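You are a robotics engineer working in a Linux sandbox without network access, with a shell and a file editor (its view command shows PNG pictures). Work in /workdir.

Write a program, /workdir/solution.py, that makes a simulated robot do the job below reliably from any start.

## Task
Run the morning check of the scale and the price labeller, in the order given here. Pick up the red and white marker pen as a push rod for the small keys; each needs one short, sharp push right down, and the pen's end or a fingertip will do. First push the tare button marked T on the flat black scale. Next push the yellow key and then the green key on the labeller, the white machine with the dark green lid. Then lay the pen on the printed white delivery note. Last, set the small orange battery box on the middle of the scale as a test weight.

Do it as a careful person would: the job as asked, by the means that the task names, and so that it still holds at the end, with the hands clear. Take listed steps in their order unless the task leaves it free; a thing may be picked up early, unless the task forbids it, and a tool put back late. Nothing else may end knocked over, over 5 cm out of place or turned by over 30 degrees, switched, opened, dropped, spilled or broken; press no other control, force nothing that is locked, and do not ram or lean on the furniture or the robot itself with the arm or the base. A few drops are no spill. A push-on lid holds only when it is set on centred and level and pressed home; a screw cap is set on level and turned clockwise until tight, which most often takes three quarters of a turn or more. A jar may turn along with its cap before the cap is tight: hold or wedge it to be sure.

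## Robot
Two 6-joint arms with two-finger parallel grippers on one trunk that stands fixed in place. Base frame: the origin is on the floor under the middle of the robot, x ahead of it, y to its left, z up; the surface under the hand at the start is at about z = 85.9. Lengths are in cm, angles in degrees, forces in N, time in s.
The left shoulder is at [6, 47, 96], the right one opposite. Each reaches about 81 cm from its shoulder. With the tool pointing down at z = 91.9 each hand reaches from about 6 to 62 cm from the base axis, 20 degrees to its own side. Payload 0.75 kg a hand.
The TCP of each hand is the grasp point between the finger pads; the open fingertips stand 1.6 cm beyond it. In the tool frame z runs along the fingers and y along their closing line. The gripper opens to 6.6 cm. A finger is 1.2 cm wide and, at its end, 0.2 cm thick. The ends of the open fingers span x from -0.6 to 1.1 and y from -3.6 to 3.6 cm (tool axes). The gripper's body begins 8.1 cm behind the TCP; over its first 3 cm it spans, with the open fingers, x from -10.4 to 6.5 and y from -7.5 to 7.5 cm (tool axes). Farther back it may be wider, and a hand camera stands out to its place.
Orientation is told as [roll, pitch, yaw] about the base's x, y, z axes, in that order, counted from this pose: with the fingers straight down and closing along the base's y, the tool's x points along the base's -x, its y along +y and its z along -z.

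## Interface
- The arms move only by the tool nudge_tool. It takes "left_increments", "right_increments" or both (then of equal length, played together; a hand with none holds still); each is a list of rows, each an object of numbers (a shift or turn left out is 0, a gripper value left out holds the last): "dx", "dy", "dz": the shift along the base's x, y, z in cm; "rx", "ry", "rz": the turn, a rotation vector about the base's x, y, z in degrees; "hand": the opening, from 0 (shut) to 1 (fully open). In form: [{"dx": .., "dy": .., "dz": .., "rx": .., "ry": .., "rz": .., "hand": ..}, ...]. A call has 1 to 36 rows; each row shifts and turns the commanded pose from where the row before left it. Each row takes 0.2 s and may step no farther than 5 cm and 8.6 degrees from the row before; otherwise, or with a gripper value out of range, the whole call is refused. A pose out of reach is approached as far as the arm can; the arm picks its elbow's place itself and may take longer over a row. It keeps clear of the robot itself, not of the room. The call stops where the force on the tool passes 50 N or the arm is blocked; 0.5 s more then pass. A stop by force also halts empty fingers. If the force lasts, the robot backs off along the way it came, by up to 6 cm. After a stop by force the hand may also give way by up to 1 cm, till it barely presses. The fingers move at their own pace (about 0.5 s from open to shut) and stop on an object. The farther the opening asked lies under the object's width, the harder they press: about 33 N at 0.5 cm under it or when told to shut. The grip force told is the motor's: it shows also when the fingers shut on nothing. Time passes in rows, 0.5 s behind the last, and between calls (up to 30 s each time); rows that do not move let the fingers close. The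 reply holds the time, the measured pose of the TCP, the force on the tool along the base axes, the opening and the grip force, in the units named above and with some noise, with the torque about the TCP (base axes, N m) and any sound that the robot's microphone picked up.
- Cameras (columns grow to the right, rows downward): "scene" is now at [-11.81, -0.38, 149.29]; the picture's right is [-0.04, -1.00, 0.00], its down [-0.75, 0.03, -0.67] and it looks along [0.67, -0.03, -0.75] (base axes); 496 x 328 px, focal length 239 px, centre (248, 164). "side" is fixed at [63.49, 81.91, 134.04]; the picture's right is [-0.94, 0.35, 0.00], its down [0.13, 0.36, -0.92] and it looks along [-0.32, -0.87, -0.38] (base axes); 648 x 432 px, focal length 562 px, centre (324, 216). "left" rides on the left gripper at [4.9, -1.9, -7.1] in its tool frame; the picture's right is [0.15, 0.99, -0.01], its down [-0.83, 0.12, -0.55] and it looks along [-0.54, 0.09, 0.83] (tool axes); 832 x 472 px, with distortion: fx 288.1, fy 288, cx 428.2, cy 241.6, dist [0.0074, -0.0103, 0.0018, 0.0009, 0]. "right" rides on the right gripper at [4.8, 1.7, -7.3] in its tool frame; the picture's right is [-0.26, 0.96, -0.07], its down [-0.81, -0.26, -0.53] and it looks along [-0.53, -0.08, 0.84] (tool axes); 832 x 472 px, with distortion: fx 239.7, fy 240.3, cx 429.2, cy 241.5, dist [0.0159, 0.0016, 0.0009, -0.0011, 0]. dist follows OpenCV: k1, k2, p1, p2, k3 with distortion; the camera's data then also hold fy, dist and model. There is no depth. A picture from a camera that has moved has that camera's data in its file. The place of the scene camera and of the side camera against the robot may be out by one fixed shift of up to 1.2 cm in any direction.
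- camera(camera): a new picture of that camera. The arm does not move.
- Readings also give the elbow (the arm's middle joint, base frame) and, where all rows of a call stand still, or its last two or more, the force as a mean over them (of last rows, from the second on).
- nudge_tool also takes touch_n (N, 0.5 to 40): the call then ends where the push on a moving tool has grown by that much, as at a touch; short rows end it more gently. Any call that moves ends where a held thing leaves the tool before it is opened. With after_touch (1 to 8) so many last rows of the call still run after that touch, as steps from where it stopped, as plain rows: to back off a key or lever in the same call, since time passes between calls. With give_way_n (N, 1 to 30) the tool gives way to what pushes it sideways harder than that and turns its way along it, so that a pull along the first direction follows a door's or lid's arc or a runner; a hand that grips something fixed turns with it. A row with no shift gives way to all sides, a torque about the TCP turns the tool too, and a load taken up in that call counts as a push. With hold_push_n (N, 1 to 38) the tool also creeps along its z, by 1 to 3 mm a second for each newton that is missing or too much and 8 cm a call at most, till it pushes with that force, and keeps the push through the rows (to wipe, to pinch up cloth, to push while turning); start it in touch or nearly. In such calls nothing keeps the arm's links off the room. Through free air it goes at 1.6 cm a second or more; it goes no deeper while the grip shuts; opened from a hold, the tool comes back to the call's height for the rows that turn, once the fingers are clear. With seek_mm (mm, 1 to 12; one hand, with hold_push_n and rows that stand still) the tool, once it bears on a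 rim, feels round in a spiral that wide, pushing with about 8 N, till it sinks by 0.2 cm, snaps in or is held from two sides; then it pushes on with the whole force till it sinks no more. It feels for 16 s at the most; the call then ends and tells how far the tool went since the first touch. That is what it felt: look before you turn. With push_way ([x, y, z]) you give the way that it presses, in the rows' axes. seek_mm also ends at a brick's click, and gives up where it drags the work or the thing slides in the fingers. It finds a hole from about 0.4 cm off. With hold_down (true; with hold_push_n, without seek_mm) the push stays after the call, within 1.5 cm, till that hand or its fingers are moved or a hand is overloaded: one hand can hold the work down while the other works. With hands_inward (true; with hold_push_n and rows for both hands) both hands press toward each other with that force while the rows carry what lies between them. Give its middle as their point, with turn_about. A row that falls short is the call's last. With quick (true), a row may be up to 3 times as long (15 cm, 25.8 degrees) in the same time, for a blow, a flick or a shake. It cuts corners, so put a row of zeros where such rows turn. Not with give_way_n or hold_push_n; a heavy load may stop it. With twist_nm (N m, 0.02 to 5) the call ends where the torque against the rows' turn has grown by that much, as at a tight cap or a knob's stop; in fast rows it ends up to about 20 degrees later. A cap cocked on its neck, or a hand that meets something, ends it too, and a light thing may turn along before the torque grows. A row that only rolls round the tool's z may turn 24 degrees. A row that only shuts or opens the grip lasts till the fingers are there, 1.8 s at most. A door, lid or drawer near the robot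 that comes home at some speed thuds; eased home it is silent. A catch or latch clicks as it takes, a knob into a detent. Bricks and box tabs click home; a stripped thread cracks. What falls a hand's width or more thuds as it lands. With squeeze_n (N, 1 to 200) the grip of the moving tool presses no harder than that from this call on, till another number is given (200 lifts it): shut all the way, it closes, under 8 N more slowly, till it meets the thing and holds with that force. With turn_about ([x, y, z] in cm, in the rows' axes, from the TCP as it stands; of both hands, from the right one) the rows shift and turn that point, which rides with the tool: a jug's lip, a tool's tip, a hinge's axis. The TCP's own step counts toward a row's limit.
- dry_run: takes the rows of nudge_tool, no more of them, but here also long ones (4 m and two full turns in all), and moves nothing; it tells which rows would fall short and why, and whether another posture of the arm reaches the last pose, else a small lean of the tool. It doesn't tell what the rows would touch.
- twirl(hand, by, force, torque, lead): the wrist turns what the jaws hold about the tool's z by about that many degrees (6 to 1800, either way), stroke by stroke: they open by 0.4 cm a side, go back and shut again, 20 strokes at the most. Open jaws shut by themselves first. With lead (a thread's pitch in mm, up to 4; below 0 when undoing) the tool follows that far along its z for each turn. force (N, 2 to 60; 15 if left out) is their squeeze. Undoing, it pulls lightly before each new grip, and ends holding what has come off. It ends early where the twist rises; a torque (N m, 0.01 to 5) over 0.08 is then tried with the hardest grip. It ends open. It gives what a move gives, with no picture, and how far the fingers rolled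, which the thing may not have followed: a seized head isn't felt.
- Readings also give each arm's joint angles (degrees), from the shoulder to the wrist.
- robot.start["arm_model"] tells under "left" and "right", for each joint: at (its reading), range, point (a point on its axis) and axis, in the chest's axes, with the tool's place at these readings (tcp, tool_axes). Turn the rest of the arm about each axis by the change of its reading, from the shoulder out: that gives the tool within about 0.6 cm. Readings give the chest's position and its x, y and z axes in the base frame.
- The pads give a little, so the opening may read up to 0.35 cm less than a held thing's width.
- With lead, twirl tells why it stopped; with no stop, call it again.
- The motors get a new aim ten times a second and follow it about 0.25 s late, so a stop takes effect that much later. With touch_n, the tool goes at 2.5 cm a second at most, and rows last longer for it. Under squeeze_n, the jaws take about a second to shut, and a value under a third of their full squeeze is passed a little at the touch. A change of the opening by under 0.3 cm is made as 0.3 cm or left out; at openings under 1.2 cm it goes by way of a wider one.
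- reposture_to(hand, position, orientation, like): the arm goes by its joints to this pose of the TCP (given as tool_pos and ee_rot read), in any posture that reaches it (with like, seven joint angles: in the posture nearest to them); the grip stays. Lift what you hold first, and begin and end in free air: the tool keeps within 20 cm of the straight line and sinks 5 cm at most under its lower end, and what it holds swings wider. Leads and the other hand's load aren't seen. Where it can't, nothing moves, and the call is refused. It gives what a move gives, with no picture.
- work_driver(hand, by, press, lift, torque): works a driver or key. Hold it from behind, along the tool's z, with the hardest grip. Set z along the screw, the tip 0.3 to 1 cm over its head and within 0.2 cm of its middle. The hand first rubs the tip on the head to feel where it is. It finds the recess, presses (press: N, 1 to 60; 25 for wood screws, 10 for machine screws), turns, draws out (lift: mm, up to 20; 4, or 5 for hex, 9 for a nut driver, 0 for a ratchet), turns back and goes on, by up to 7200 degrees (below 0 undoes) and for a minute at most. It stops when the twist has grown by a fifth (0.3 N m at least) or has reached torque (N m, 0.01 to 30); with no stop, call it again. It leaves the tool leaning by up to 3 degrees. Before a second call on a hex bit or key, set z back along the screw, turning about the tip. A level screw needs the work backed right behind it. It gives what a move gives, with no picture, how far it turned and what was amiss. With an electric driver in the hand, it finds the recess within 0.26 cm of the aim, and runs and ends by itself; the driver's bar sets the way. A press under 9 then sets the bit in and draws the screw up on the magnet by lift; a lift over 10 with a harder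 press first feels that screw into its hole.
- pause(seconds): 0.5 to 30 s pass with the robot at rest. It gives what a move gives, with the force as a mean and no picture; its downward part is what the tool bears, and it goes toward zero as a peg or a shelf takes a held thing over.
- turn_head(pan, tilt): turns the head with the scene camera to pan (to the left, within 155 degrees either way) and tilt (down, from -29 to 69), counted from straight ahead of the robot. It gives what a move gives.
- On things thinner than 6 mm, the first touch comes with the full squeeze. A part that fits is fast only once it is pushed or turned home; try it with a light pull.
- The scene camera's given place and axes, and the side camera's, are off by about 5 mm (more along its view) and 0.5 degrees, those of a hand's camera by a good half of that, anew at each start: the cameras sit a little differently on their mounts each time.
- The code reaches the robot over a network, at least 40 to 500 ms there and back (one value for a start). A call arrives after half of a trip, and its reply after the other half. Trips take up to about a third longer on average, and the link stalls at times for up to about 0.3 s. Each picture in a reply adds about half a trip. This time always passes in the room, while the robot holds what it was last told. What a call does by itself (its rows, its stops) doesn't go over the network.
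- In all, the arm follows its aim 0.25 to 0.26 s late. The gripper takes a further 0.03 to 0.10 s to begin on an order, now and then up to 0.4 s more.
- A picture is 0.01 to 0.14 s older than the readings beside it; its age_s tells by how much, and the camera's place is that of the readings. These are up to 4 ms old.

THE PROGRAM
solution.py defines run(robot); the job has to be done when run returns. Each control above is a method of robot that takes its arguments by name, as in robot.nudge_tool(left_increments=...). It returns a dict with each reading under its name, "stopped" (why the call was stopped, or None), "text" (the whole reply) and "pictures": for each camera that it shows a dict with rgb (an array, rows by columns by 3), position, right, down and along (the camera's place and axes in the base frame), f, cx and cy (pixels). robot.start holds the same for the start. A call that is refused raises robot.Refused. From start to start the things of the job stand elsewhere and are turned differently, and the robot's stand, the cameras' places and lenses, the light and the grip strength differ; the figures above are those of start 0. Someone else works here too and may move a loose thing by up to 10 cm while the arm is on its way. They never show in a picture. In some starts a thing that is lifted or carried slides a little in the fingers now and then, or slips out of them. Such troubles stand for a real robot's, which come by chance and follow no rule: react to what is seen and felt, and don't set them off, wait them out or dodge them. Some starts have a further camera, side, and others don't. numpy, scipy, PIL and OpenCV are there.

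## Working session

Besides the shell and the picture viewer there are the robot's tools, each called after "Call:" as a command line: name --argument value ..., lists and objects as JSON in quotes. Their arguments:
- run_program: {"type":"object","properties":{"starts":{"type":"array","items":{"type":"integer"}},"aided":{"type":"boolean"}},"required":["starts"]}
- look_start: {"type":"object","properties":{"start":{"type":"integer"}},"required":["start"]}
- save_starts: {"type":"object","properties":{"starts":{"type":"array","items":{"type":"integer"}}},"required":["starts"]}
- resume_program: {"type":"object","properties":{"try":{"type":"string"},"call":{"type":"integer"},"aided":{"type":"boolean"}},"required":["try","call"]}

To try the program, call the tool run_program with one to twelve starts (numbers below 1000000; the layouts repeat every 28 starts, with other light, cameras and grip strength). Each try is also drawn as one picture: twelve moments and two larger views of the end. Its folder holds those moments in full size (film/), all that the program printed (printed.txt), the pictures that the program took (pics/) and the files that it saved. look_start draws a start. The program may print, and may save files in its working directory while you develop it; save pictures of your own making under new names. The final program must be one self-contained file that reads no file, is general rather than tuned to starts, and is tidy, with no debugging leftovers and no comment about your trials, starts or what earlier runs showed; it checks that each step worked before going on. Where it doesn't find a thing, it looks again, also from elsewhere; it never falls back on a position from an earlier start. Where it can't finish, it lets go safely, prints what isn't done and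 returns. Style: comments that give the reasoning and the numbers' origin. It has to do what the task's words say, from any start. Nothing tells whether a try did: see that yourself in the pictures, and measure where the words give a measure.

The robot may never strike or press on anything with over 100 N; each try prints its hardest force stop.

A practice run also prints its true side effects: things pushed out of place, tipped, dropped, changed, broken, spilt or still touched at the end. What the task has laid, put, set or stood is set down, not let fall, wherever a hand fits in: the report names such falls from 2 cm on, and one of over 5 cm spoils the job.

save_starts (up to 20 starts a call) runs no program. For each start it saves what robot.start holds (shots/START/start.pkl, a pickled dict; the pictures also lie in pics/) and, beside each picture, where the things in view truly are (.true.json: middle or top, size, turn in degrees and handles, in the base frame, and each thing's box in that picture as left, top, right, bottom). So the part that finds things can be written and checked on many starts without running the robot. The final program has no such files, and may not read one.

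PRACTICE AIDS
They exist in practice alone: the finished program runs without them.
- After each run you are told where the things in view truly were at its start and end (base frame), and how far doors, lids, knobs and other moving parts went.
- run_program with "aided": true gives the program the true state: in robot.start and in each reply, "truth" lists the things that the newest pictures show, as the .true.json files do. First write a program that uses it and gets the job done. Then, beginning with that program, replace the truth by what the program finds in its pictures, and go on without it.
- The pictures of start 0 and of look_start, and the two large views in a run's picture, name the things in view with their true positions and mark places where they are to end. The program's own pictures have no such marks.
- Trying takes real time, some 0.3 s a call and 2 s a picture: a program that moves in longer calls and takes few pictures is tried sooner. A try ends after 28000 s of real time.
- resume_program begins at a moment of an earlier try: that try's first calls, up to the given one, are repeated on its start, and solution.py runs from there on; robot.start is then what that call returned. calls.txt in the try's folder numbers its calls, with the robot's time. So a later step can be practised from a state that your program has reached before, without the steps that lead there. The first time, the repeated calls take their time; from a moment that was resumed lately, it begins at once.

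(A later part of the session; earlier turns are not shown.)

```bash
cd /workdir && cat src/40_arm.py
```

```text
# ---------------------------------------------------------------- the arms

FULL_OPENING, FULL_SQUEEZE = 6.6, 200
# A finger's cross sections in the tool frame, read off pictures of the hand:
# z, least x, greatest x, thickness. The first is the fingertip.
FINGER = ((1.6, -0.1, 0.83, 0.15), (0.0, -0.75, 1.4, 0.95), (-1.6, -1.4, 2.0, 1.8),
          (-3.5, -2.2, 3.0, 2.9), (-5.5, -2.4, 2.2, 3.0))
TIP_Z, TIP_NEAR_X, TIP_FAR_X = FINGER[0][:3]
# Points on the rest of the hand: rail, bracket, camera and wrist.
HAND_BODY = np.array(
    [(x, y, z) for x in (-3, 2.5) for y in np.linspace(-7.5, 7.5, 7) for z in (-8.1, -11)]
    + [(x, y, z) for x, z in ((-6, -10), (-9.5, -8.1), (-10.4, -11)) for y in (-2.2, 2.2)]
    + [(x, y, z) for x, z in ((5, -6.3), (6.7, -7.8)) for y in (-2.5, 0, 2.5)]
    + [(x, y, z) for x, y in ring(4.0, 6) for z in (-15, -21)])


def finger_points(width, side):
    return np.array([(x, side * (width / 2 + y), z) for z, low, high, thickness in FINGER
                     for x in (low, high) for y in (0, thickness)])


def fingertip(axes):
    """From the TCP to the point of the fingers' ends that meets a level surface first."""
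    tipped = np.clip(axes[..., 2, 0] / 0.3, -1, 1)
    x = (TIP_NEAR_X + TIP_FAR_X) / 2 - tipped * (TIP_FAR_X - TIP_NEAR_X) / 2
    return x[..., None] * axes[..., 0] + TIP_Z * axes[..., 2]


class Arm:
    """One arm: its readings, its reach, its moves and its camera."""

    def __init__(self, robot, side):
        self.robot, self.side = robot, side
        model = robot.start["arm_model"][side]
        shoulder, elbow, wrist = np.array(model["point"], float)[[1, 3, 5]]
        self.shoulder = shoulder + robot.start["chest position"]
        self.upper, self.fore = length(elbow - shoulder), length(wrist - elbow)
        self.hand_length = length(np.array(model["tcp"]) - wrist)
        self.lag = np.zeros(6)      # by how much each joint trails its command
        self.load = None
        self.read(robot.start)

        view = View(robot.start["pictures"][side])
        self.mount = (view.position - self.position) @ self.axes
        self.mount_axes = self.axes.T @ view.axes
        self.mount_error, self.tip_sightings = np.zeros(3), []
        self.skew = np.zeros(3)
        self.calibrate(view, self.position, self.axes)

    def read(self, reply):
        self.reply = reply
        self.position = np.array(reply[self.side + "_tool_pos"], float)
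        euler = Rotation.from_euler("xyz", reply[self.side + "_ee_rot"], degrees=True)
        self.axes = euler.as_matrix() @ FINGERS_DOWN
        self.width = reply[self.side + "_grip_width"]

    # ---- reach

    def joints_for(self, position, axes):
        """Inverse kinematics: waist, shoulder, elbow, forearm roll, wrist bend, hand roll.
        Shoulder and elbow count from the upright and from the stretched arm."""
        wrist = position - self.hand_length * axes[..., 2] - self.shoulder
        span = length(wrist)
        slope = np.degrees(np.arccos(wrist[..., 2] / span))
        rise, fall = (np.degrees(np.arccos(np.clip((a * a + span ** 2 - b * b) / (2 * a * span), -1, 1)))
                      for a, b in ((self.upper, self.fore), (self.fore, self.upper)))
        forearm = about_z(heading(wrist)) @ about_y(slope + fall)
        hand = np.swapaxes(forearm, -1, -2) @ axes
        return np.stack([heading(wrist), slope - rise, rise + fall, heading(hand[..., 2]),
                         np.degrees(np.arccos(np.clip(hand[..., 2, 2], -1, 1))),
                         np.degrees(np.arctan2(hand[..., 2, 1], -hand[..., 2, 0]))], axis=-1)

    def pose_for(self, joints):
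        waist, shoulder, elbow, fore_roll, bend, hand_roll = joints
        upper = about_z(waist) @ about_y(shoulder)
        forearm = upper @ about_y(elbow)
        axes = forearm @ about_z(fore_roll) @ about_y(bend) @ about_z(hand_roll)
        return (self.shoulder + self.upper * upper[:, 2] + self.fore * forearm[:, 2]
                + self.hand_length * axes[:, 2]), axes

    def reaches(self, position, axes, elbow=22.0):
        """Whether poses lie some degrees inside all joints' ranges, with neither the elbow
        nor the wrist straight."""
        joints = self.joints_for(position, axes)
        return np.all((joints > (-150, -45, elbow, -100, 12, -168))
                      & (joints < (150, 79, 150, 100, 121, 168)), axis=-1)

    def within_reach(self, point, axes, back=0.0):
        """The pose at this point, or so far back from it along the fingers, with the hand
        leant outward by as much as the arm needs to get there."""
        outward = unit(np.cross(point - self.shoulder, UP))
        leant = turn(np.outer(np.arange(0, 61, 3), outward)) @ axes
        positions = point - back * leant[..., 2]
        first = np.argmax(self.reaches(positions, leant))
        return positions[first], leant[first]

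    # ---- moves

    def spin_and_swing(self, position, axes):
        """Splits an attitude into a yaw and a lean. The yaw is counted from the arm's own
        direction, so that a path between two yaws never crosses the wrist's end stop."""
        axis = np.cross(-UP, axes[:, 2])
        swing = axis / max(length(axis), 1e-9) * np.degrees(np.arctan2(length(axis), -axes[2, 2]))
        yaw = heading((turn(-swing) @ axes @ FINGERS_DOWN)[:, 0])
        near = heading(position - self.shoulder) - self.joints_for(position, axes)[5]
        return near + wrap(yaw - near), swing

    def path(self, stops, step=3.5):
        """Poses along straight lines through the stops, a row apart."""
        poses = [(self.position, self.axes)]
        for position, axes in stops:
            start = poses[-1]
            (yaw0, swing0), (yaw1, swing1) = (self.spin_and_swing(*start),
                                              self.spin_and_swing(position, axes))
            angle = np.hypot(yaw1 - yaw0, length(swing1 - swing0))
            count = int(np.ceil(max(length(position - start[0]) / step, angle / 6.5, 1)))
            for share in np.arange(1, count + 1) / count:
                poses.append((start[0] + share * (position - start[0]),
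                              turn(swing0 + share * (swing1 - swing0))
                              @ attitude(yaw0 + share * (yaw1 - yaw0))))
        return poses

    def play(self, rows, **options):
        """Runs the rows; tells whether they ran to their end."""
        for first in range(0, len(rows), 36):
            self.read(self.robot.nudge_tool(**{self.side + "_increments": rows[first:first + 36]},
                                            **options))
            if self.reply["stopped"]:
                self.lag = np.zeros(6)
                return False
        return True

    def follow(self, stops, step=3.5):
        """Moves through the stops, given as (position, axes).

        Friction makes each joint trail its command by a set angle, which adds up to nearly
        2 cm either way at full reach. So the command leads each joint in the direction it
        is to go. The leads were measured by stepping the joints to and fro, and are taken
        a little small so that a correction never overshoots."""
        poses = self.path(stops, step)
        joints = [self.joints_for(*pose) for pose in poses]
        aim, rows = self.pose_for(joints[0] + self.lag), []
        for (position, _), before, after in zip(poses[1:], joints, joints[1:]):
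            # The shoulder's friction grows with the load, and so with the reach.
            lead = np.array([0.1, 0.4 + 0.013 * length(position - self.shoulder), 0.35, 0.1, 0.2, 0.1])
            self.lag = np.clip(self.lag + 8 * (after - before), -lead, lead)
            last, aim = aim, self.pose_for(after + self.lag)
            change = np.r_[aim[0] - last[0], turn_vector(aim[1] @ last[1].T)]
            count = int(max(length(change[:3]) / 4.9, length(change[3:]) / 8.4)) + 1
            rows += [dict(zip(("dx", "dy", "dz", "rx", "ry", "rz"), (change / count).tolist()))] * count
        ok = self.play(rows + [{}])
        trace("      miss", self.position - poses[-1][0])
        return ok

    def go(self, position, axes=None, step=3.5):
        return self.follow([(position, self.axes if axes is None else axes)], step)

    def settle_at(self, position, axes, tolerances):
        """Goes there and corrects until it is that near: along the fingers' closing line,
        level across that line, and in height."""
        frame = about_z(heading(axes[:, 1]))
        for _ in range(4):
            if not self.go(position, axes, step=1.5):
                return False
            if np.all(np.abs((self.position - position) @ frame) < tolerances):
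                break
        return True

    def touch_down(self, lowest):
        """Steps down until the hand, or what it holds, bears on something; tells whether it
        does. The force readings are swamped by the joints' friction, so the touch is told
        from the hand falling behind its command, at a push of a few newtons."""
        behind = 0.0
        while behind < 0.6:
            before = self.position[2]
            if before < lowest:
                return False
            if not self.play([{"dz": -0.4}]):
                return True
            short = 0.4 - (before - self.position[2])
            behind = behind + short if short > 0.1 else 0.0
        # Taking the push back keeps the hand from lurching down when the fingers move.
        self.play([{"dz": behind}])
        return True

    def grip(self, width, squeeze=FULL_SQUEEZE):
        self.play([{"hand": width / FULL_OPENING}, {}, {}], squeeze_n=squeeze)

    # ---- the hand's camera

    def look(self):
        view = View(self.robot.camera(camera=self.side)["pictures"][self.side])
        axes = view.axes @ self.mount_axes.T
        view.pivot = view.position - axes @ self.mount
        if self.load is None:
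            self.calibrate(view, view.pivot, axes)
        view.position = view.position + axes @ self.mount_error
        for side in (-1, 1):
            finger = view.pivot + finger_points(self.width, side) @ axes.T
            view.hidden |= morph(view.silhouette(finger), cv2.MORPH_DILATE, 10) & (view.value < 0.6)
        if self.load is not None:
            view.hidden |= morph(view.silhouette(view.pivot + self.load.body @ axes.T),
                                 cv2.MORPH_DILATE, 20)
        return view.skewed(self.skew)

    def calibrate(self, view, position, axes):
        """The camera sits some 0.2 cm off its given place. The fingertips' corners, whose
        place is known, show by how much whenever they stand against something light."""
        def pixel(x, y, z):
            return view.pixels(position + axes @ (x, y, z))

        grid = np.moveaxis(np.indices(view.value.shape)[::-1], 0, -1)
        for side in (-1, 1) if self.width > 2 else (0,):
            y = side * self.width / 2
            expected = pixel(TIP_FAR_X, y, TIP_Z)
            outward = unit(unit(expected - pixel(TIP_FAR_X + 0.2, y + 0.5 * side, TIP_Z - 1))
                           + unit(expected - pixel(TIP_NEAR_X, y, TIP_Z)))
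            radius = 0.9 * view.pixels_per_cm(position + TIP_Z * axes[:, 2])
            window = length(grid - expected) < radius
            black, light = np.percentile(view.value[window], (3, 65))
            dark = window & (view.value < (black + light) / 2)
            if light - black < 0.35:
                continue
            corner = grid[dark][np.argmax(grid[dark] @ outward)]
            wedge = dark[length(grid - corner) < 0.3 * radius].mean()
            if length(corner - expected) < 0.7 * radius and 0.1 < wedge < 0.45:
                self.tip_sightings.append(((TIP_FAR_X, y, TIP_Z) - self.mount, view.rays(corner) @ axes))
        if self.tip_sightings:
            tips, rays = np.swapaxes(self.tip_sightings, 0, 1)
            self.mount_error = least_squares(
                lambda error: np.r_[np.cross(tips - error, rays).ravel() / 0.05, error / 0.25],
                np.zeros(3), loss="soft_l1").x
```

```bash
cd /workdir && cat src/50_plan.py
```

```text
# ---------------------------------------------------------------- planning

def labeller_blocks(keys):
    """The labeller's tower, printer and base, measured from its keys."""
    return [Block(keys.point(foot), keys.yaw, size) for foot, size in (
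        ((6.5, -11.5, 0), (13.4, 11.0, 21.5)), ((6.4, 0, 0), (17.2, 10.6, 10.0)),
        ((8.3, 0, 0), (13.4, 10.6, 11.7)), ((5.0, -6.1, 0), (21.5, 24.0, 3.5)))]


def above(position, axes, height):
    """A place on the way down to a pose. For a leaning hand the way leans half as much,
    which keeps the far side of the bench in reach."""
    forward = axes[..., 2] / -axes[..., 2:, 2] + UP
    return position + height * (UP - 0.5 * forward)


class Grasp:
    """A way to hold a thing across its width. The fingers close level, and the hand may
    lean along the thing's length to reach farther."""

    def __init__(self, name, size, lean, shift, opening):
        self.name, self.size, self.lean, self.opening = name, size, lean, opening
        # The fingertips go right down to the bench for the pen, to get under its widest
        # part, and end 2.8 cm under the box's top.
        self.tip_height = max(size[2] - 2.8, 0.1)
        axes = attitude(0.0, lean)
        pads = (size[2] - self.tip_height) / 2 * np.tan(np.radians(lean))
        self.offset = np.array([shift + pads, 0, self.tip_height]) - fingertip(axes)
        self.rise = size[2] - self.tip_height + 2.0     # lifts the fingertips 2 cm clear
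        body = np.array([(x, y, z) for x in np.linspace(-0.5, 0.5, 5) for y in (-0.5, 0.5)
                         for z in (0, 1)]) * size
        self.body = (body - self.offset) @ axes         # the thing in the tool frame
        # The box is thin card: 3 N hold it, and from about 10 N on it keeps a dent. In so
        # light a grip it would swing down if it were held far from its middle.
        self.squeeze = 5 if name == "box" else FULL_SQUEEZE
        self.cost = (lean / 45) ** 2 + (shift / (1.3 if name == "box" else 2.5)) ** 2

    def pose(self, foot, yaw):
        """The hand's pose when the thing stands at this foot with this yaw."""
        return foot + about_z(yaw) @ self.offset, attitude(yaw, self.lean)


class Bench:
    """What is known of the bench and the things on it, and the poses that fit in there."""

    def __init__(self):
        self.z, self.things, self.map = BENCH_GUESS, {}, None
        self.surveyed, self.disagreements, self.correction = {}, {}, np.zeros(3)

    def seen_from_afar(self, name, thing):
        self.things[name], self.surveyed[name] = thing, thing.foot - self.correction

    def seen_from_near(self, name, thing):
        """The scene camera is out by up to 3 cm, and by much the same all over the bench.
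        So what a hand's camera finds corrects the places of the other things too, unless
        the difference is so large that the thing must have been moved."""
        difference = thing.foot - self.surveyed[name]
        if length(difference) < 4:
            self.disagreements[name] = difference
            shift = np.median(list(self.disagreements.values()), axis=0) - self.correction
            self.correction += shift
            self.z += shift[2]
            self.map.plan.points += shift
            for other in self.things.values():
                other.foot += shift * (other is not thing)
        self.things[name] = thing

    def blocks(self, ignore=()):
        return [block for name, thing in self.things.items() if name not in ignore
                for block in (labeller_blocks(thing) if name == "keys" else [thing])]

    def crowding(self, positions, axes, width, ignore=(), load=None, fingers=True):
        """How short of room the hand is in each pose: 0 with the wanted gap all round, 1 at
        a touch. The fingers are placed by sight and need less of a gap than the rest."""
        groups = [(HAND_BODY, 3.0)]
        if fingers:
            groups += [(finger_points(width, side), 1.2) for side in (-1, 1)]
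        if load is not None:
            groups.append((load.body, 2.0))
        shape = np.vstack([points for points, _ in groups])
        wanted = np.concatenate([np.full(len(points), gap) for points, gap in groups])
        points = positions[..., None, :] + shape @ np.swapaxes(axes, -1, -2)
        # The map is drawn some 1 cm too wide, by contact shadows and blur.
        room = np.minimum(self.map.distance(points) + 0.1, 99)
        for block in self.blocks((*ignore, "note")):
            room = np.minimum(room, block.distance(points))
        body = len(HAND_BODY)
        room[..., :body] = np.minimum(room[..., :body], 1.5 * (points[..., :body, 2] - self.z))
        return np.maximum(1 - room / wanted, 0).max(axis=-1)

    def pose_costs(self, arm, grasp, feet, yaws, width):
        """What it costs to hold the thing at each of these places; infinite if impossible."""
        positions, axes = grasp.pose(feet, yaws)
        raised = above(positions, axes, grasp.rise)
        costs = np.full(len(yaws), np.inf)
        able = arm.reaches(positions, axes, 26) & arm.reaches(raised, axes)
        if able.any():
            crowding = np.maximum(*(self.crowding(p[able], axes[able], width, [grasp.name])
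                                    for p in (positions, raised)))
            joints = arm.joints_for(positions[able], axes[able])
            costs[able] = (np.where(crowding > 1.0, np.inf, 8 * crowding ** 2)
                           + 0.4 * ramp(joints[:, 2], 45, 25) + 0.2 * (joints[:, 5] / 170) ** 2)
        return costs

    def best_place(self, arm, grasp, places):
        """The cheapest of the places (feet, yaws, costs); returns (cost, foot, yaw)."""
        feet, yaws, costs = places
        best = (np.inf, None, None)
        order = np.argsort(costs)
        for some in np.array_split(order, len(order) // 300 + 1):
            if len(some) and costs[some[0]] < best[0]:
                total = costs[some] + self.pose_costs(arm, grasp, feet[some], yaws[some], grasp.opening)
                if total.min() < best[0]:
                    best = (total.min(), feet[some[total.argmin()]], yaws[some[total.argmin()]])
        return best

    def best_grasp(self, arm, name, places):
        """The grasp that serves best for both picking up and setting down at one of the
        places; returns (cost, grasp, the thing's yaw as the hand takes it)."""
        thing = self.things[name]
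        yaws = thing.yaw + np.array([0.0, 180.0])
        # Keeping the present yaw, if it is as good, saves half a turn after each new look.
        turning = 0.3 * np.abs(wrap(yaws - heading(arm.axes[:, 1]) + 90)) / 180
        options = []
        for opening, narrowness in ((4.6, 0), (3.2, 0.4)) if name == "pen" else ((FULL_OPENING, 0),):
            for lean in range(-35, 60, 5):
                for shift in np.array([0, -0.12, 0.12, -0.24, 0.24]) * thing.size[0]:
                    grasp = Grasp(name, thing.size, lean, shift, opening)
                    costs = self.pose_costs(arm, grasp, thing.foot, yaws, opening)
                    options += zip(costs + grasp.cost + narrowness + turning, [grasp] * 2, yaws)
        best = (np.inf, None, None)
        for cost, grasp, yaw in sorted(options, key=lambda option: option[0]):
            if cost >= best[0]:
                break
            cost += self.best_place(arm, grasp, places)[0]
            if cost < best[0]:
                best = (cost, grasp, yaw)
        return best

    def places_on_note(self):
        """Places for the pen: near the note's middle, with both ends well inside its edges."""
        note = self.things["note"]
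        spots = np.array([(x, y, 0) for x in np.arange(-6, 7, 1.5) for y in np.arange(-6, 7, 1.5)])
        feet, yaws = with_yaws(note.point(spots))
        half = about_z(yaws) @ (PEN_LENGTH / 2, 0, 0)
        margin = np.min([note.size[:2] / 2 - np.abs(note.local(feet + end)[:, :2])
                         for end in (half, -half)], axis=(0, 2))
        return feet, yaws, (length(feet - note.foot) / 3.5) ** 2 + 0.3 * np.maximum(3 - margin, 0) ** 2

    def places_on_scale(self):
        feet, yaws = with_yaws(self.things["scale"].point([PAN_AT]))
        return feet, yaws, np.zeros(len(yaws))

    def places_between(self, arms):
        """Free places on the bench where one arm can leave the box for the other."""
        spots = self.map.plan.points[::4, ::4].reshape(-1, 3) * (1, 1, 0) + self.z * UP
        reach = np.max([length((spots - arm.shoulder)[:, :2]) for arm in arms], axis=0)
        room = np.min([block.distance(spots + UP) for block in self.blocks(["box"])]
                      + [self.map.distance(spots), self.map.at(self.map.inland, spots)], axis=0)
        # An upright hand reaches 56 cm; the box's corners lie 5.4 cm from its middle.
        costs = (np.maximum(reach - 55, 0) / 5) ** 2 + (np.maximum(10 - room, 0) / 3) ** 2
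        chosen = [k for k in np.argsort(costs) if room[k] > 6.5][:12]
        feet, yaws = with_yaws(spots[chosen])
        return feet, yaws, np.repeat(costs[chosen], len(YAWS))

    def waiting_place(self, arm):
        """The nearest place 8 cm over free bench where the left hand is out of the right
        one's way: two hands' breadths, 26 cm, to the left of the keys."""
        spots = self.map.plan.points[::2, ::2].reshape(-1, 3)
        wants = np.array([26 + self.things["keys"].foot[1] - spots[:, 1], 12 - self.map.distance(spots),
                          10 - self.map.at(self.map.inland, spots)])
        costs = length((spots - arm.position)[:, :2]) + 3 * np.maximum(wants, 0).sum(axis=0)
        return at_height(spots[costs.argmin()], self.z + TIP_Z + 8)

    def pushing_axes(self, arm, points, options):
        """Of the options (yaw, lean, roll, cost), the attitude for pushing these points."""
        yaw, lean, roll, cost = np.array(options, float).T
        axes = attitude(yaw, lean, roll)
        for point in points:
            position = point - fingertip(axes)
            able = arm.reaches(position + 3 * UP, axes, 24) & arm.reaches(position - 2 * UP, axes)
            cost = np.where(able, cost, np.inf) + 8 * self.crowding(position, axes, 0, fingers=False) ** 2
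            cost += ramp(arm.joints_for(position, axes)[:, 2], 45, 25)
        if np.isinf(cost.min()):
            raise Trouble("the key is out of reach")
        trace("push axes", np.array(options[cost.argmin()]), cost.min())
        return axes[cost.argmin()]

    def route(self, arm, position, axes):
        """Stops that lead up, across and down to a pose, no higher than the way needs, so
        that a thing that slips has not far to fall."""
        ignore = [arm.load.name] if arm.load else []
        best = (np.inf, None)
        for z in max(arm.position[2], position[2]) + np.arange(0, 22, 2):
            stops = [arm.within_reach(at_height(p, z), a)
                     for p, a in ((arm.position, arm.axes), (position, axes))]
            across = arm.path(stops, 2.0)[len(arm.path(stops[:1], 2.0)):]
            # In a long move the hand may run 1.5 cm under its line.
            crowding = self.crowding(np.array([p for p, _ in across]) - 1.5 * UP,
                                     np.array([a for _, a in across]), arm.width, ignore, arm.load).max()
            if crowding < best[0] - 0.05:
                best = (crowding, stops)
        return best[1] + [(position, axes)]


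YAWS = np.arange(0.0, 360.0, 10.0)


def with_yaws(feet):
    """Every foot with every yaw."""
    return np.repeat(feet, len(YAWS), axis=0), np.tile(YAWS, len(feet))
```

```bash
cd /workdir && cat src/60_job.py; cat dev/debug.py; cat mk; cat dev/ed.py; cat dev/log.py
```

```text
# ---------------------------------------------------------------- the job

SPOTTERS = {"scale": spot_scale, "keys": spot_keys, "note": spot_note, "pen": spot_pen,
            "box": spot_box}
OUTLINES = {"pen": pen_outlines, "scale": scale_outlines, "keys": key_outlines, "box": box_outlines}
WHOLE_BENCH = (18, 80, -45, 60)     # all that either hand can reach
# Here the hands are above everything on the bench and out of the scene camera's way.
PARKING = {"left": np.array([24.0, 55.0, 113.0]), "right": np.array([26.0, -47.0, 113.0])}


class Job:
    """The steps of the morning check. Each raises Trouble if it fails and can then be redone."""

    def __init__(self, robot):
        self.robot, self.bench = robot, Bench()
        self.arms = self.left, self.right = Arm(robot, "left"), Arm(robot, "right")

    # ---- looking

    def overviews(self):
        """Pictures of the whole bench, each from somewhere else, taken as they are asked for."""
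        for pan, tilt in ((8, 46), (25, 52), (-10, 40)):
            self.robot.turn_head(pan=pan, tilt=tilt)
            yield View(self.robot.camera(camera="scene")["pictures"]["scene"])
        if "side" in self.robot.start["pictures"]:
            yield View(self.robot.camera(camera="side")["pictures"]["side"])
        for arm, yaw in ((self.left, -25.0), (self.right, 35.0)):
            if arm.load is None:
                arm.go(at_height(arm.shoulder + about_z(yaw)[:, 0] * 52, PARKING[arm.side][2]),
                       attitude(yaw, 10.0))
                view = arm.look()
                self.park(arm)
                yield view

    def survey(self, *needed):
        """Parks the free hands and finds the things anew; looks on until it has the needed."""
        busy = [arm for arm in self.arms if arm.load is not None]
        for arm in self.arms:
            if arm not in busy:
                self.park(arm)
        # An arm that is still over the bench may hide things, which then keep their places.
        missing, views = set(needed if busy else SPOTTERS), []
        for view in self.overviews():
            view.position = view.position + self.bench.correction
            views.append(view)
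            for name in filter(missing.__contains__, SPOTTERS):
                thing = SPOTTERS[name](view, self.bench.z, WHOLE_BENCH)
                if thing is None:
                    trace("  survey MISSED", name, SCORES[name])
                    continue
                if name in ("pen", "box", "scale"):
                    thing = self.put_on_ground(view, name, thing)
                trace("  survey", name, round(SCORES[name], 2), thing.foot, round(thing.yaw), thing.size[2])
                self.bench.seen_from_afar(name, thing)
                missing.remove(name)
            if missing.isdisjoint(needed):
                break
        else:
            raise Trouble("cannot find the " + " and the ".join(sorted(missing.intersection(needed))))
        if not busy:
            low = [thing for name, thing in self.bench.things.items() if name != "keys"]
            self.bench.map = BenchMap(views[0], self.bench.z, low)

    def put_on_ground(self, view, name, thing):
        """A far picture tells no depth, so the thing is taken to rest on the bench or the scale."""
        middle = view.pixels(thing.point(UP * thing.size[2] / 2))

        def foot_at(z):
            return at_height(view.on_level(middle, z + thing.size[2] / 2), z)

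        thing.foot, scale = foot_at(self.bench.z), self.bench.things.get("scale")
        if name != "scale" and scale is not None:
            on_scale = foot_at(scale.point(PAN_AT)[2])
            if scale.distance(on_scale) < 0.1:
                thing.foot = on_scale
        return fit_outlines(thing, OUTLINES[name](view, thing), (3, 0.05, 10))[0]

    def locate(self, arm, name, near):
        """Finds a thing with a hand's camera. The first look searches all round, since someone
        may have moved it by 10 cm; the look from near checks and refines the first."""
        view, guess = arm.look(), self.bench.things[name]
        if not near:
            guess = SPOTTERS[name](view, guess.foot[2], area_around(guess.foot, 12))
            trace("  spot", name, round(SCORES[name], 2), guess and (guess.foot, round(guess.yaw), guess.size[2]))
            if guess is None:
                raise Trouble(f"the {name} is not where it was")
        thing, skew = guess, arm.skew
        for _ in range(2):
            sightings = OUTLINES[name](view.skewed(skew), thing)
            thing, skew, share = fit_outlines(guess, sightings, (1.5, 0.5, 5) if near else (3, 0.7, 15), skew)
        trace("  fit", name, thing.foot, round(thing.yaw), round(thing.zoom, 3), "skew", skew, round(share, 2), [len(s[2]) for s in sightings])
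        if (share < 0.5 or sum(len(outline) for _, _, outline in sightings) < 20
                or length(thing.foot - guess.foot) > 3.5):
            raise Trouble(f"the {name} is not clearly seen")
        arm.skew = skew
        if near:
            self.bench.seen_from_near(name, thing)
        else:
            self.bench.things[name] = thing

    # ---- moving

    def check(self, arm, ran):
        """After a move: is the load still held, and did the move run to its end?"""
        if arm.load is not None:
            if not ran:
                arm.play([{}] * 3)      # lets the fingers close, should they be empty
            if arm.width < arm.load.size[1] - 1.2:
                name, arm.load = arm.load.name, None
                raise Trouble(f"the {name} slipped out of the fingers")
        if not ran:
            raise Trouble(f"the {arm.side} arm was stopped")

    def travel(self, arm, position, axes):
        self.check(arm, arm.follow(self.bench.route(arm, position, axes), step=2.5 if arm.load else 3.5))

    def park(self, arm):
        position = PARKING[arm.side]
        if length(arm.position - position) > 3:
            raised = arm.within_reach(at_height(arm.position, position[2]), arm.axes)
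            self.check(arm, arm.follow([raised, (position, attitude(0.0))]))

    # ---- picking up and setting down

    def pick_up(self, arm, name, places):
        def plan():
            cost, grasp, yaw = self.bench.best_grasp(arm, name, places())
            if grasp is None:
                raise Trouble(f"the {arm.side} hand cannot get at the {name}")
            trace("  grasp", round(cost, 2), "lean", grasp.lean, "yaw", round(yaw), "offset", grasp.offset)
            return grasp, yaw - self.bench.things[name].yaw

        def pose(height):
            thing = self.bench.things[name]
            position, axes = grasp.pose(thing.foot, thing.yaw + way_round)
            return above(position, axes, height), axes

        grasp, way_round = plan()
        arm.grip(FULL_OPENING)
        self.travel(arm, *arm.within_reach(self.bench.things[name].foot + UP, pose(0)[1], back=16))
        self.locate(arm, name, near=False)
        grasp, way_round = plan()
        self.travel(arm, *pose(grasp.rise + 1))
        arm.grip(grasp.opening)
        self.locate(arm, name, near=True)
        self.check(arm, arm.settle_at(*pose(grasp.rise - 0.8), (0.2, 0.6, 1.5)))
        if name == "pen":
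            self.check(arm, arm.go(*pose(0.8), step=1.0))
            arm.touch_down(pose(-1.5)[0][2])
        else:
            self.check(arm, arm.settle_at(*pose(0), (0.5, 0.8, 0.5)))
        trace("  at grasp", arm.position - pose(0)[0])
        arm.grip(0, grasp.squeeze)
        if not -1.2 < arm.width - grasp.size[1] < 0.6:
            arm.grip(grasp.opening)
            arm.go(*pose(grasp.rise + 1))
            raise Trouble(f"the fingers missed the {name}")
        arm.load = grasp
        self.check(arm, arm.go(*pose(4), step=1.5))

    def set_down(self, arm, places):
        grasp = arm.load
        cost, foot, yaw = self.bench.best_place(arm, grasp, places())
        if foot is None:
            raise Trouble(f"the {arm.side} hand cannot bring the {grasp.name} there")
        trace("  place", round(cost, 2), foot, yaw)
        position, axes = grasp.pose(foot, yaw)
        self.travel(arm, position + 3.5 * UP, axes)
        self.check(arm, arm.settle_at(position + 1.5 * UP, axes, (0.4, 0.4, 1.5)))
        touched = arm.touch_down(position[2] - 3)
        trace("  at place", arm.position - position)
        self.check(arm, True)
        if not touched:
            raise Trouble(f"nothing bears the {grasp.name}")
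        arm.grip(grasp.opening, grasp.squeeze)
        arm.load, self.bench.things[grasp.name] = None, Block(foot, yaw, grasp.size)
        self.check(arm, arm.go(above(arm.position, axes, grasp.rise + 1), axes, step=1.5))

    def fetch(self, name, places, arms):
        """Picks a thing up with the one of these arms that can best bring it to the places, and
        returns that arm. If that is awkward, the thing is first moved to where both reach."""
        def cheapest(candidates, targets):
            return min(((self.bench.best_grasp(arm, name, targets())[0], arm) for arm in candidates),
                       key=lambda option: option[0])

        def between():
            return self.bench.places_between(self.arms)

        cost, arm = cheapest(arms, places)
        trace("  fetch", name, arm.side, cost)
        if cost > 4 and name == "box":
            helper_cost, helper = cheapest(self.arms, between)
            if helper_cost + 2 < cost:
                self.pick_up(helper, name, between)
                self.set_down(helper, between)
                self.survey(name)
                cost, arm = cheapest(arms, places)
        self.pick_up(arm, name, places)
        return arm

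    # ---- pushing keys

    def push(self, name, spot, options, beside, stride):
        """One short push on the key at this spot of the thing, with the right hand's shut
        fingertips. They hide a key that is under them, so it is sighted from beside it."""
        arm = self.right

        def target():
            return self.bench.things[name].point(spot) - fingertip(axes)

        arm.grip(0)
        axes = self.bench.pushing_axes(arm, [self.bench.things[name].point(spot)], options)
        ahead = unit(at_height(axes[:, 0], 0))
        self.travel(arm, *arm.within_reach(target() - beside / 2 * ahead, axes, back=12))
        self.locate(arm, name, near=False)
        self.travel(arm, target() - beside * ahead + 3.5 * UP, axes)
        self.locate(arm, name, near=True)
        # The arm is a spring of about 20000 / reach^2 N/cm, and the keys take about 2 N.
        give = length(target() - arm.shoulder) ** 2 / 20000
        for force in (9, 16):
            self.check(arm, arm.go(target() + 3.5 * UP, axes, step=2.0))
            self.check(arm, arm.settle_at(target() + 2.2 * UP, axes, (0.15, 0.2, 0.6)))
            trace("  hover", arm.position - target())
            bottom = force * give + 0.4
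            depths = [*np.arange(stride - 2.2, bottom - 0.3, stride), bottom, bottom, -4.0]
            ran = arm.follow([(target() - depth * UP, axes) for depth in depths])
            clicked = "click" in str(arm.reply.get("heard"))
            if not ran:
                arm.go(target() + 4 * UP, axes)
            if clicked:
                return
        raise Trouble("the key did not click")

    # ---- the steps

    def hold_pen(self):
        if self.left.load is not None:
            self.check(self.left, self.left.play([{}]))
            return
        self.survey(*SPOTTERS)
        self.fetch("pen", self.bench.places_on_note, [self.left])
        self.travel(self.left, self.bench.waiting_place(self.left), self.left.axes)

    def push_tare(self):
        self.hold_pen()
        outward = heading(self.bench.things["scale"].point(TARE_AT) - self.right.shoulder)
        options = [(outward, lean, roll, (lean / 40) ** 2 + (wrap(roll + 90) / 90) ** 2)
                   for lean in range(0, 45, 5) for roll in range(-160, 170, 10)]
        self.push("scale", TARE_AT, options, beside=2.0, stride=0.8)

    def push_key(self, side):
        self.hold_pen()
        facing = self.bench.things["keys"].yaw
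        options = [(facing + aside, lean, roll,
                    ((lean - 45) / 30) ** 2 + ((aside - 15) / 40) ** 2 + ((roll - 180) / 40) ** 2)
                   for aside in range(-15, 50, 5) for lean in range(30, 75, 3) for roll in range(150, 211, 10)]
        self.push("keys", (0, side * KEY_SPACING / 2, KEY_HEIGHT), options, beside=5.0, stride=1.3)

    def lay_pen(self):
        self.hold_pen()
        self.park(self.right)
        self.set_down(self.left, self.bench.places_on_note)
        self.survey("pen", "note", "box", "scale")
        pen, note = self.bench.things["pen"], self.bench.things["note"]
        trace("  pen on note", note.local(pen.foot))
        if np.any(np.abs(note.local(pen.foot)[:2]) > note.size[:2] / 2 - 2):
            raise Trouble("the pen does not lie on the note")

    def weigh_box(self):
        arm = next((arm for arm in self.arms if arm.load), None)
        arm = arm or self.fetch("box", self.bench.places_on_scale, self.arms)
        self.set_down(arm, self.bench.places_on_scale)
        self.survey("scale", "box")
        offset = self.bench.things["scale"].point(PAN_AT) - self.bench.things["box"].foot
        trace("  box on scale", offset)
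        if length(offset[:2]) > 1.5:
            raise Trouble("the box is off the scale's middle")


def run(robot):
    job = Job(robot)
    steps = [("pick up the pen", job.hold_pen), ("push the tare button", job.push_tare),
             ("push the yellow key", lambda: job.push_key(-1)),
             ("push the green key", lambda: job.push_key(1)),
             ("lay the pen on the note", job.lay_pen), ("set the box on the scale", job.weigh_box)]
    for number, (title, step) in enumerate(steps):
        for attempt in range(2):
            try:
                trace("STEP", title)
                if attempt:
                    job.survey()
                step()
                break
            except (Trouble, robot.Refused) as trouble:
                print(f"Trying to {title}: {trouble}.")
        else:
            print("Not done: " + "; ".join(title for title, _ in steps[number:]) + ".")
            return
    print("The morning check is done.")

# ---- development wrapper
import pickle as _pk
np.set_printoptions(precision=2,suppress=True,linewidth=200)
class _Spy:
    def __init__(s,r):
        s._r=r; s.start=r.start; s.Refused=r.Refused; s.n=0; s.last=r.start; s.k=0; s.tag=''; s.truth={}
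        s._t(r.start); _pk.dump(r.start,open('start.pkl','wb'))
    def _t(s,o):
        t=o.get('truth') or []
        if isinstance(t,dict): t=t.get('things',[])
        for x in t: s.truth[x['name']]=x
    def __getattr__(s,name):
        def f(**kw):
            import sys
            o=getattr(s._r,name)(**kw); s._t(o)
            if name!='dry_run': s.n+=1
            if 't' in o and 'left_tool_pos' in o: s.last=o
            fr=sys._getframe(1); st=[]
            while fr and len(st)<7:
                st.append(fr.f_code.co_name); fr=fr.f_back
            st=[x for x in st[:st.index('run') if 'run' in st else 7] if x not in('play','follow','look')]
            if name=='camera':
                s.k+=1
                pic=dict(o['pictures'][kw['camera']]); pic['png']=cv2.imencode('.png',pic.pop('rgb'))[1]
                _pk.dump(dict(cam=kw['camera'],pic=pic,read={k:v for k,v in s.last.items() if k not in('pictures','truth','text')},truth=dict(s.truth),tag=s.tag,stack=st,call=s.n),open(f'v{s.k:03d}.pkl','wb'))
                print(f'  #{s.n} pic v{s.k:03d}',kw['camera'],s.tag,'<'.join(st[:3]))
            elif name=='nudge_tool':
                for h in('left','right'):
                    if h+'_increments' in kw:
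                        with open('moves.pkl','ab') as _f: _pk.dump((h,kw[h+'_increments'],{k:v for k,v in o.items() if k not in('pictures','truth')},st),_f)
                        ex={k:v for k,v in o.items() if not k.startswith(('left_','right_','chest','head','left joints','right joints')) and k not in('pictures','truth','text','t','stops so far') and not k.startswith('stopped in') and v}
                        print(f'  #{s.n} t{o["t"]}',h[0].upper(),len(kw[h+'_increments']),o[h+'_tool_pos'],o[h+'_ee_rot'],'F',o[h+'_contact_force'],'w',o[h+'_grip_width'],o[h+'_gripper_force'],'<'.join(st[:2]),ex or '')
            return o
        return f
_run=run
def run(robot): _run(_Spy(robot))
_run2=run
def run(robot):
    import traceback
    try: _run2(robot)
    except Exception: print(traceback.format_exc())
    print(' '*4000)
#!/bin/bash
cd /workdir; cat src/*.py dev/debug.py > solution.py; python -m pyflakes solution.py 2>/dev/null | grep -v redefinition; python -c "import ast;ast.parse(open('solution.py').read())"
def sub(f,a,b):
    import glob
    f=glob.glob(f'/workdir/src/{f}*')[0] if not '/' in f else f
    s=open(f).read(); assert s.count(a)==1,(f,a,s.count(a)); open(f,'w').write(s.replace(a,b))
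# compact log: log.py PREFIX [-v]
import sys,glob,re
for d in sorted(glob.glob(f'/workdir/runs/{sys.argv[1]}*')):
    print('==',d.split('/')[-1])
    L=[l.rstrip() for l in open(d+'/printed.txt') if l.strip()]
    o=[]
    for l in L:
        if l.strip().startswith('miss'): o[-1]+=' '+re.sub(' +',' ',l);continue
        o.append(re.sub(r'np.float64|array',' ',l))
    for l in o:
        if '-v' not in sys.argv and l.strip().startswith('#') and '{' not in l: continue
        if '-v' not in sys.argv and l.strip().startswith('survey') and 'MISS' not in l: continue
        print(re.sub(r'[ ,]+',' ',l)[:230])
```

```bash
cd /workdir; ls runs | tail -20; python dev/log.py 013_start1 -v | tail -60 | head -5; python dev/log.py 014 -v | head -60
```

```text
007_start19
007_start22
007_start24
007_start26
007_start3
007_start6
007_start7
007_start9
008_start0
009_start0
010_start0
011_start0
011_start1
011_start14
011_start7
012_start0
013_start1
013_start14
013_start7
014_start1
Trying to pick up the pen: the pen is not clearly seen.
STEP pick up the pen
 #11 t27.1 L 18 [23.98 55.06 113.25] [-0.9 0.6 -0.4] F [6.8 0.4 6.5] w 4.59 0.1 park<survey miss [-0.02 0.06 0.25]
 #13 pic v004 scene overviews<survey
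 survey scale 0.8 [44.69 -9.66 86. ] 7 1.8
== 014_start1
[55.66 -5.33 90.24] -44.5 [-22.6 24.4 -3.7] [56.5 39.3 39.7]
[55.56 -5.24 90.81] -43.8 [-17.6 18.6 -5.6] [56.4 38.2 41.7]
[55.26 -4.94 89.7] -42.2 [24.0 -26.1 -3.8] [56.7 39.1 42.1]
[54.92 -4.55 89.95] -41.4 [30.2 -31.5 -6.2] [55.2 41.1 42.4]
[54.68 -4.33 89.88] -40.9 [-18.1 19.8 -2.1] [54.7 42.0 42.6] stopped in row 1 (left hand): the force on the tool passed its limit at 50 N (the readings
[54.45 -4.08 89.43] -40.0 [22.5 -25.6 0.2] [54.4 43.1 42.7]
[53.03 -2.56 92.49] -38.7 [22.2 -23.1 -6.0] [47.3 50.1 44.0]
[54.35 -4.01 89.36] -41.8 [-17.5 18.7 6.2] [52.6 47.5 38.3]
[54.33 -3.98 90.55] -40.5 [-19.1 20.5 -4.8] [52.8 44.1 42.6]
[52.66 -2.16 89.62] -35.8 [-14.6 16.0 -1.7] [49.2 51.0 44.2] stopped in row 2 (left hand): the force on the tool passed its limit at 50 N (the readings
[55.59 -5.61 88.68] -43.5 [-24.3 26.6 26.2] [58.8 37.4 40.5]
[55.72 -5.21 88.73] -41.9 [-14.7 15.2 13.0] [59.5 35.3 43.4]
[53.98 -3.31 88.88] -37.9 [21.2 -19.9 7.7] [53.4 45.2 43.7]
[56.17 -5.35 88.67] -43.8 [-26.1 28.4 27.7] [59.4 36.4 40.5]
[55.87 -5.15 88.76] -42.0 [-13.2 14.7 14.3] [59.7 34.8 43.6]
```

View /workdir/start0/pics/000_side.png

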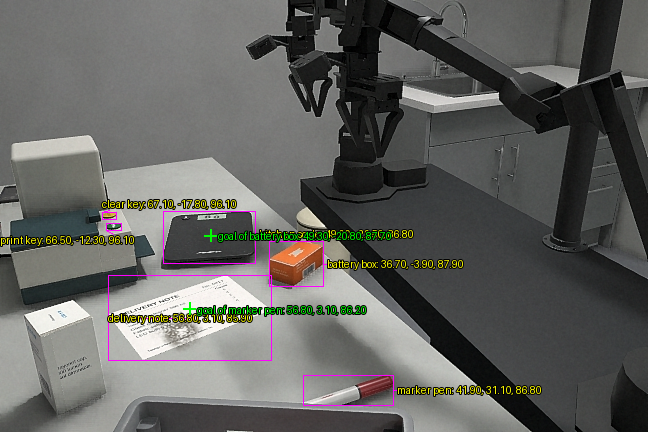

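```bash
cd /workdir && python dev/log.py 013_start1/ -v 2>/dev/null | tail -5; grep -v '^\s*$' runs/013_start1/printed.txt | sed -n '/set the box on the scale/,$p' | cut -c1-260 | head -70; ls runs/013_start1 runs/013_start1/film; cat solution.py | head -40
```

```text
== calls.txt
STEP set the box on the scale
  fetch box left inf
  grasp 2.88 lean 45 yaw -46 offset [0.86 0.   2.92]
  #64 t112.6 L 3 [24.01, 54.99, 114.56] [-0.4, -1.6, 0.1] F [9.3, 2.7, 7.2] w 6.55 0.0 grip<pick_up 
  #65 t118.3 L 25 [47.58, 3.42, 96.95] [0.5, -43.7, -46.0] F [2.0, -1.8, 5.7] w 6.55 0.0 travel<pick_up 
      miss [ 0.03 -0.01 -1.55]
  #66 pic v011 left  locate<pick_up<fetch
  spot box 0.88 (array([55.71, -5.15, 87.15]), -44, np.float64(4.0))
  fit box [55.61 -4.66 86.87] -44 0.998 skew [ 4.06 -1.97 -0.05] 1.0 [46]
  grasp 2.84 lean 45 yaw -44 offset [0.86 0.   2.92]
  #67 t120.6 L 6 [54.01, -3.02, 94.55] [-0.1, -44.1, -44.2] F [-11.3, 11.2, 1.4] w 6.55 0.0 travel<pick_up 
      miss [-0.13  0.22 -1.03]
  #68 t121.8 L 3 [54.01, -3.02, 94.55] [-0.1, -44.1, -44.1] F [-11.0, 12.6, 2.2] w 6.55 0.2 grip<pick_up 
  #69 pic v012 left  locate<pick_up<fetch
  fit box [55.18 -4.84 86.59] -44 0.996 skew [ 5.05 -1.68  0.11] 0.91 [44]
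  #70 t123.3 L 3 [54.53, -4.13, 93.79] [-0.1, -45.3, -44.1] F [-16.2, 19.2, 1.1] w 6.55 0.0 go<settle_at 
      miss [ 0.17 -0.08  0.28]
  #71 t124.9 L 5 [55.64, -5.32, 89.42] [-0.1, -45.2, -44.0] F [-17.9, 18.7, 0.4] w 6.55 0.1 go<settle_at 
      miss [-0.16  0.12 -0.09]
  at grasp [-0.16  0.12 -0.09]
  #72 t127.4 L 3 [55.69, -5.35, 89.51] [0.0, -45.2, -44.0] F [-5.9, 4.7, 3.3] w 4.61 3.9 grip<pick_up 
  #73 t128.7 L 4 [54.67, -4.53, 90.03] [0.0, -42.9, -43.9] F [-20.3, 22.4, -2.5] w 4.6 2.8 go<pick_up {'stopped': 'stopped in row 4 (left hand): the force on the tool passed its limit at 50 N (the readings are from after the stop); the commanded pose is now th
      miss [ 0.31 -0.48 -3.48]
  #74 t129.9 L 3 [54.73, -4.57, 89.93] [0.0, -42.8, -43.9] F [-21.6, 23.3, -3.1] w 4.6 4.0 check<pick_up 
Trying to set the box on the scale: the left arm was stopped.
STEP set the box on the scale
  #76 pic v013 scene  overviews<survey
Trying to set the box on the scale: the left hand cannot bring the box there.
Not done: set the box on the scale.
runs/013_start1:
calls.txt
film
film.png
moves.pkl
pics
printed.txt
solution.py
start.pkl
v001.pkl
v002.pkl
v003.pkl
v004.pkl
v005.pkl
v006.pkl
v007.pkl
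v008.pkl
v009.pkl
v010.pkl
v011.pkl
v012.pkl
v013.pkl

runs/013_start1/film:
00_0s.png
01_8s.png
02_21s.png
03_33s.png
04_46s.png
05_65s.png
06_70s.png
07_89s.png
08_99s.png
09_107s.png
10_125s.png
11_131s.png
import copy

import cv2
import numpy as np
from scipy import ndimage
from scipy.optimize import least_squares
from scipy.spatial.transform import Rotation
from scipy.stats import siegelslopes

# Lengths are in cm and angles in degrees throughout.

# Nominal sizes of the things, measured on the things themselves. They may differ by
# some percent, so they serve as priors only.
PEN_LENGTH, PEN_RADIUS = 13.5, 0.9
BOX_SIZE = (9.5, 5.2, 4.0)
NOTE_SIZE = (21.0, 14.8)                # an A5 sheet
SCALE_SIZE = (17.0, 22.0, 1.8)          # the display lies at its -y end
TARE_AT = (5.5, -8.6, 2.1)              # top of the T button, from the scale's foot centre
PAN_AT = (0.0, 1.8, 1.8)                # middle of the weighing surface, beside the display
KEY_SPACING, KEY_HEIGHT = 5.5, 10.35    # the labeller's keys; height over the bench
BENCH_GUESS = 86.0                      # the task's figure, good to 1 cm; refined by touch

UP = np.array([0.0, 0.0, 1.0])
FINGERS_DOWN = np.diag([-1.0, 1.0, -1.0])


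class Trouble(Exception):
    """A step cannot be finished."""


# ---------------------------------------------------------------- geometry

def turn(vector):
    """Rotation matrix (or a stack of them) of a rotation vector in degrees."""
    return Rotation.from_rotvec(vector, degrees=True).as_matrix()


def turn_vector(matrix):
    return Rotation.from_matrix(matrix).as_rotvec(degrees=True)
```

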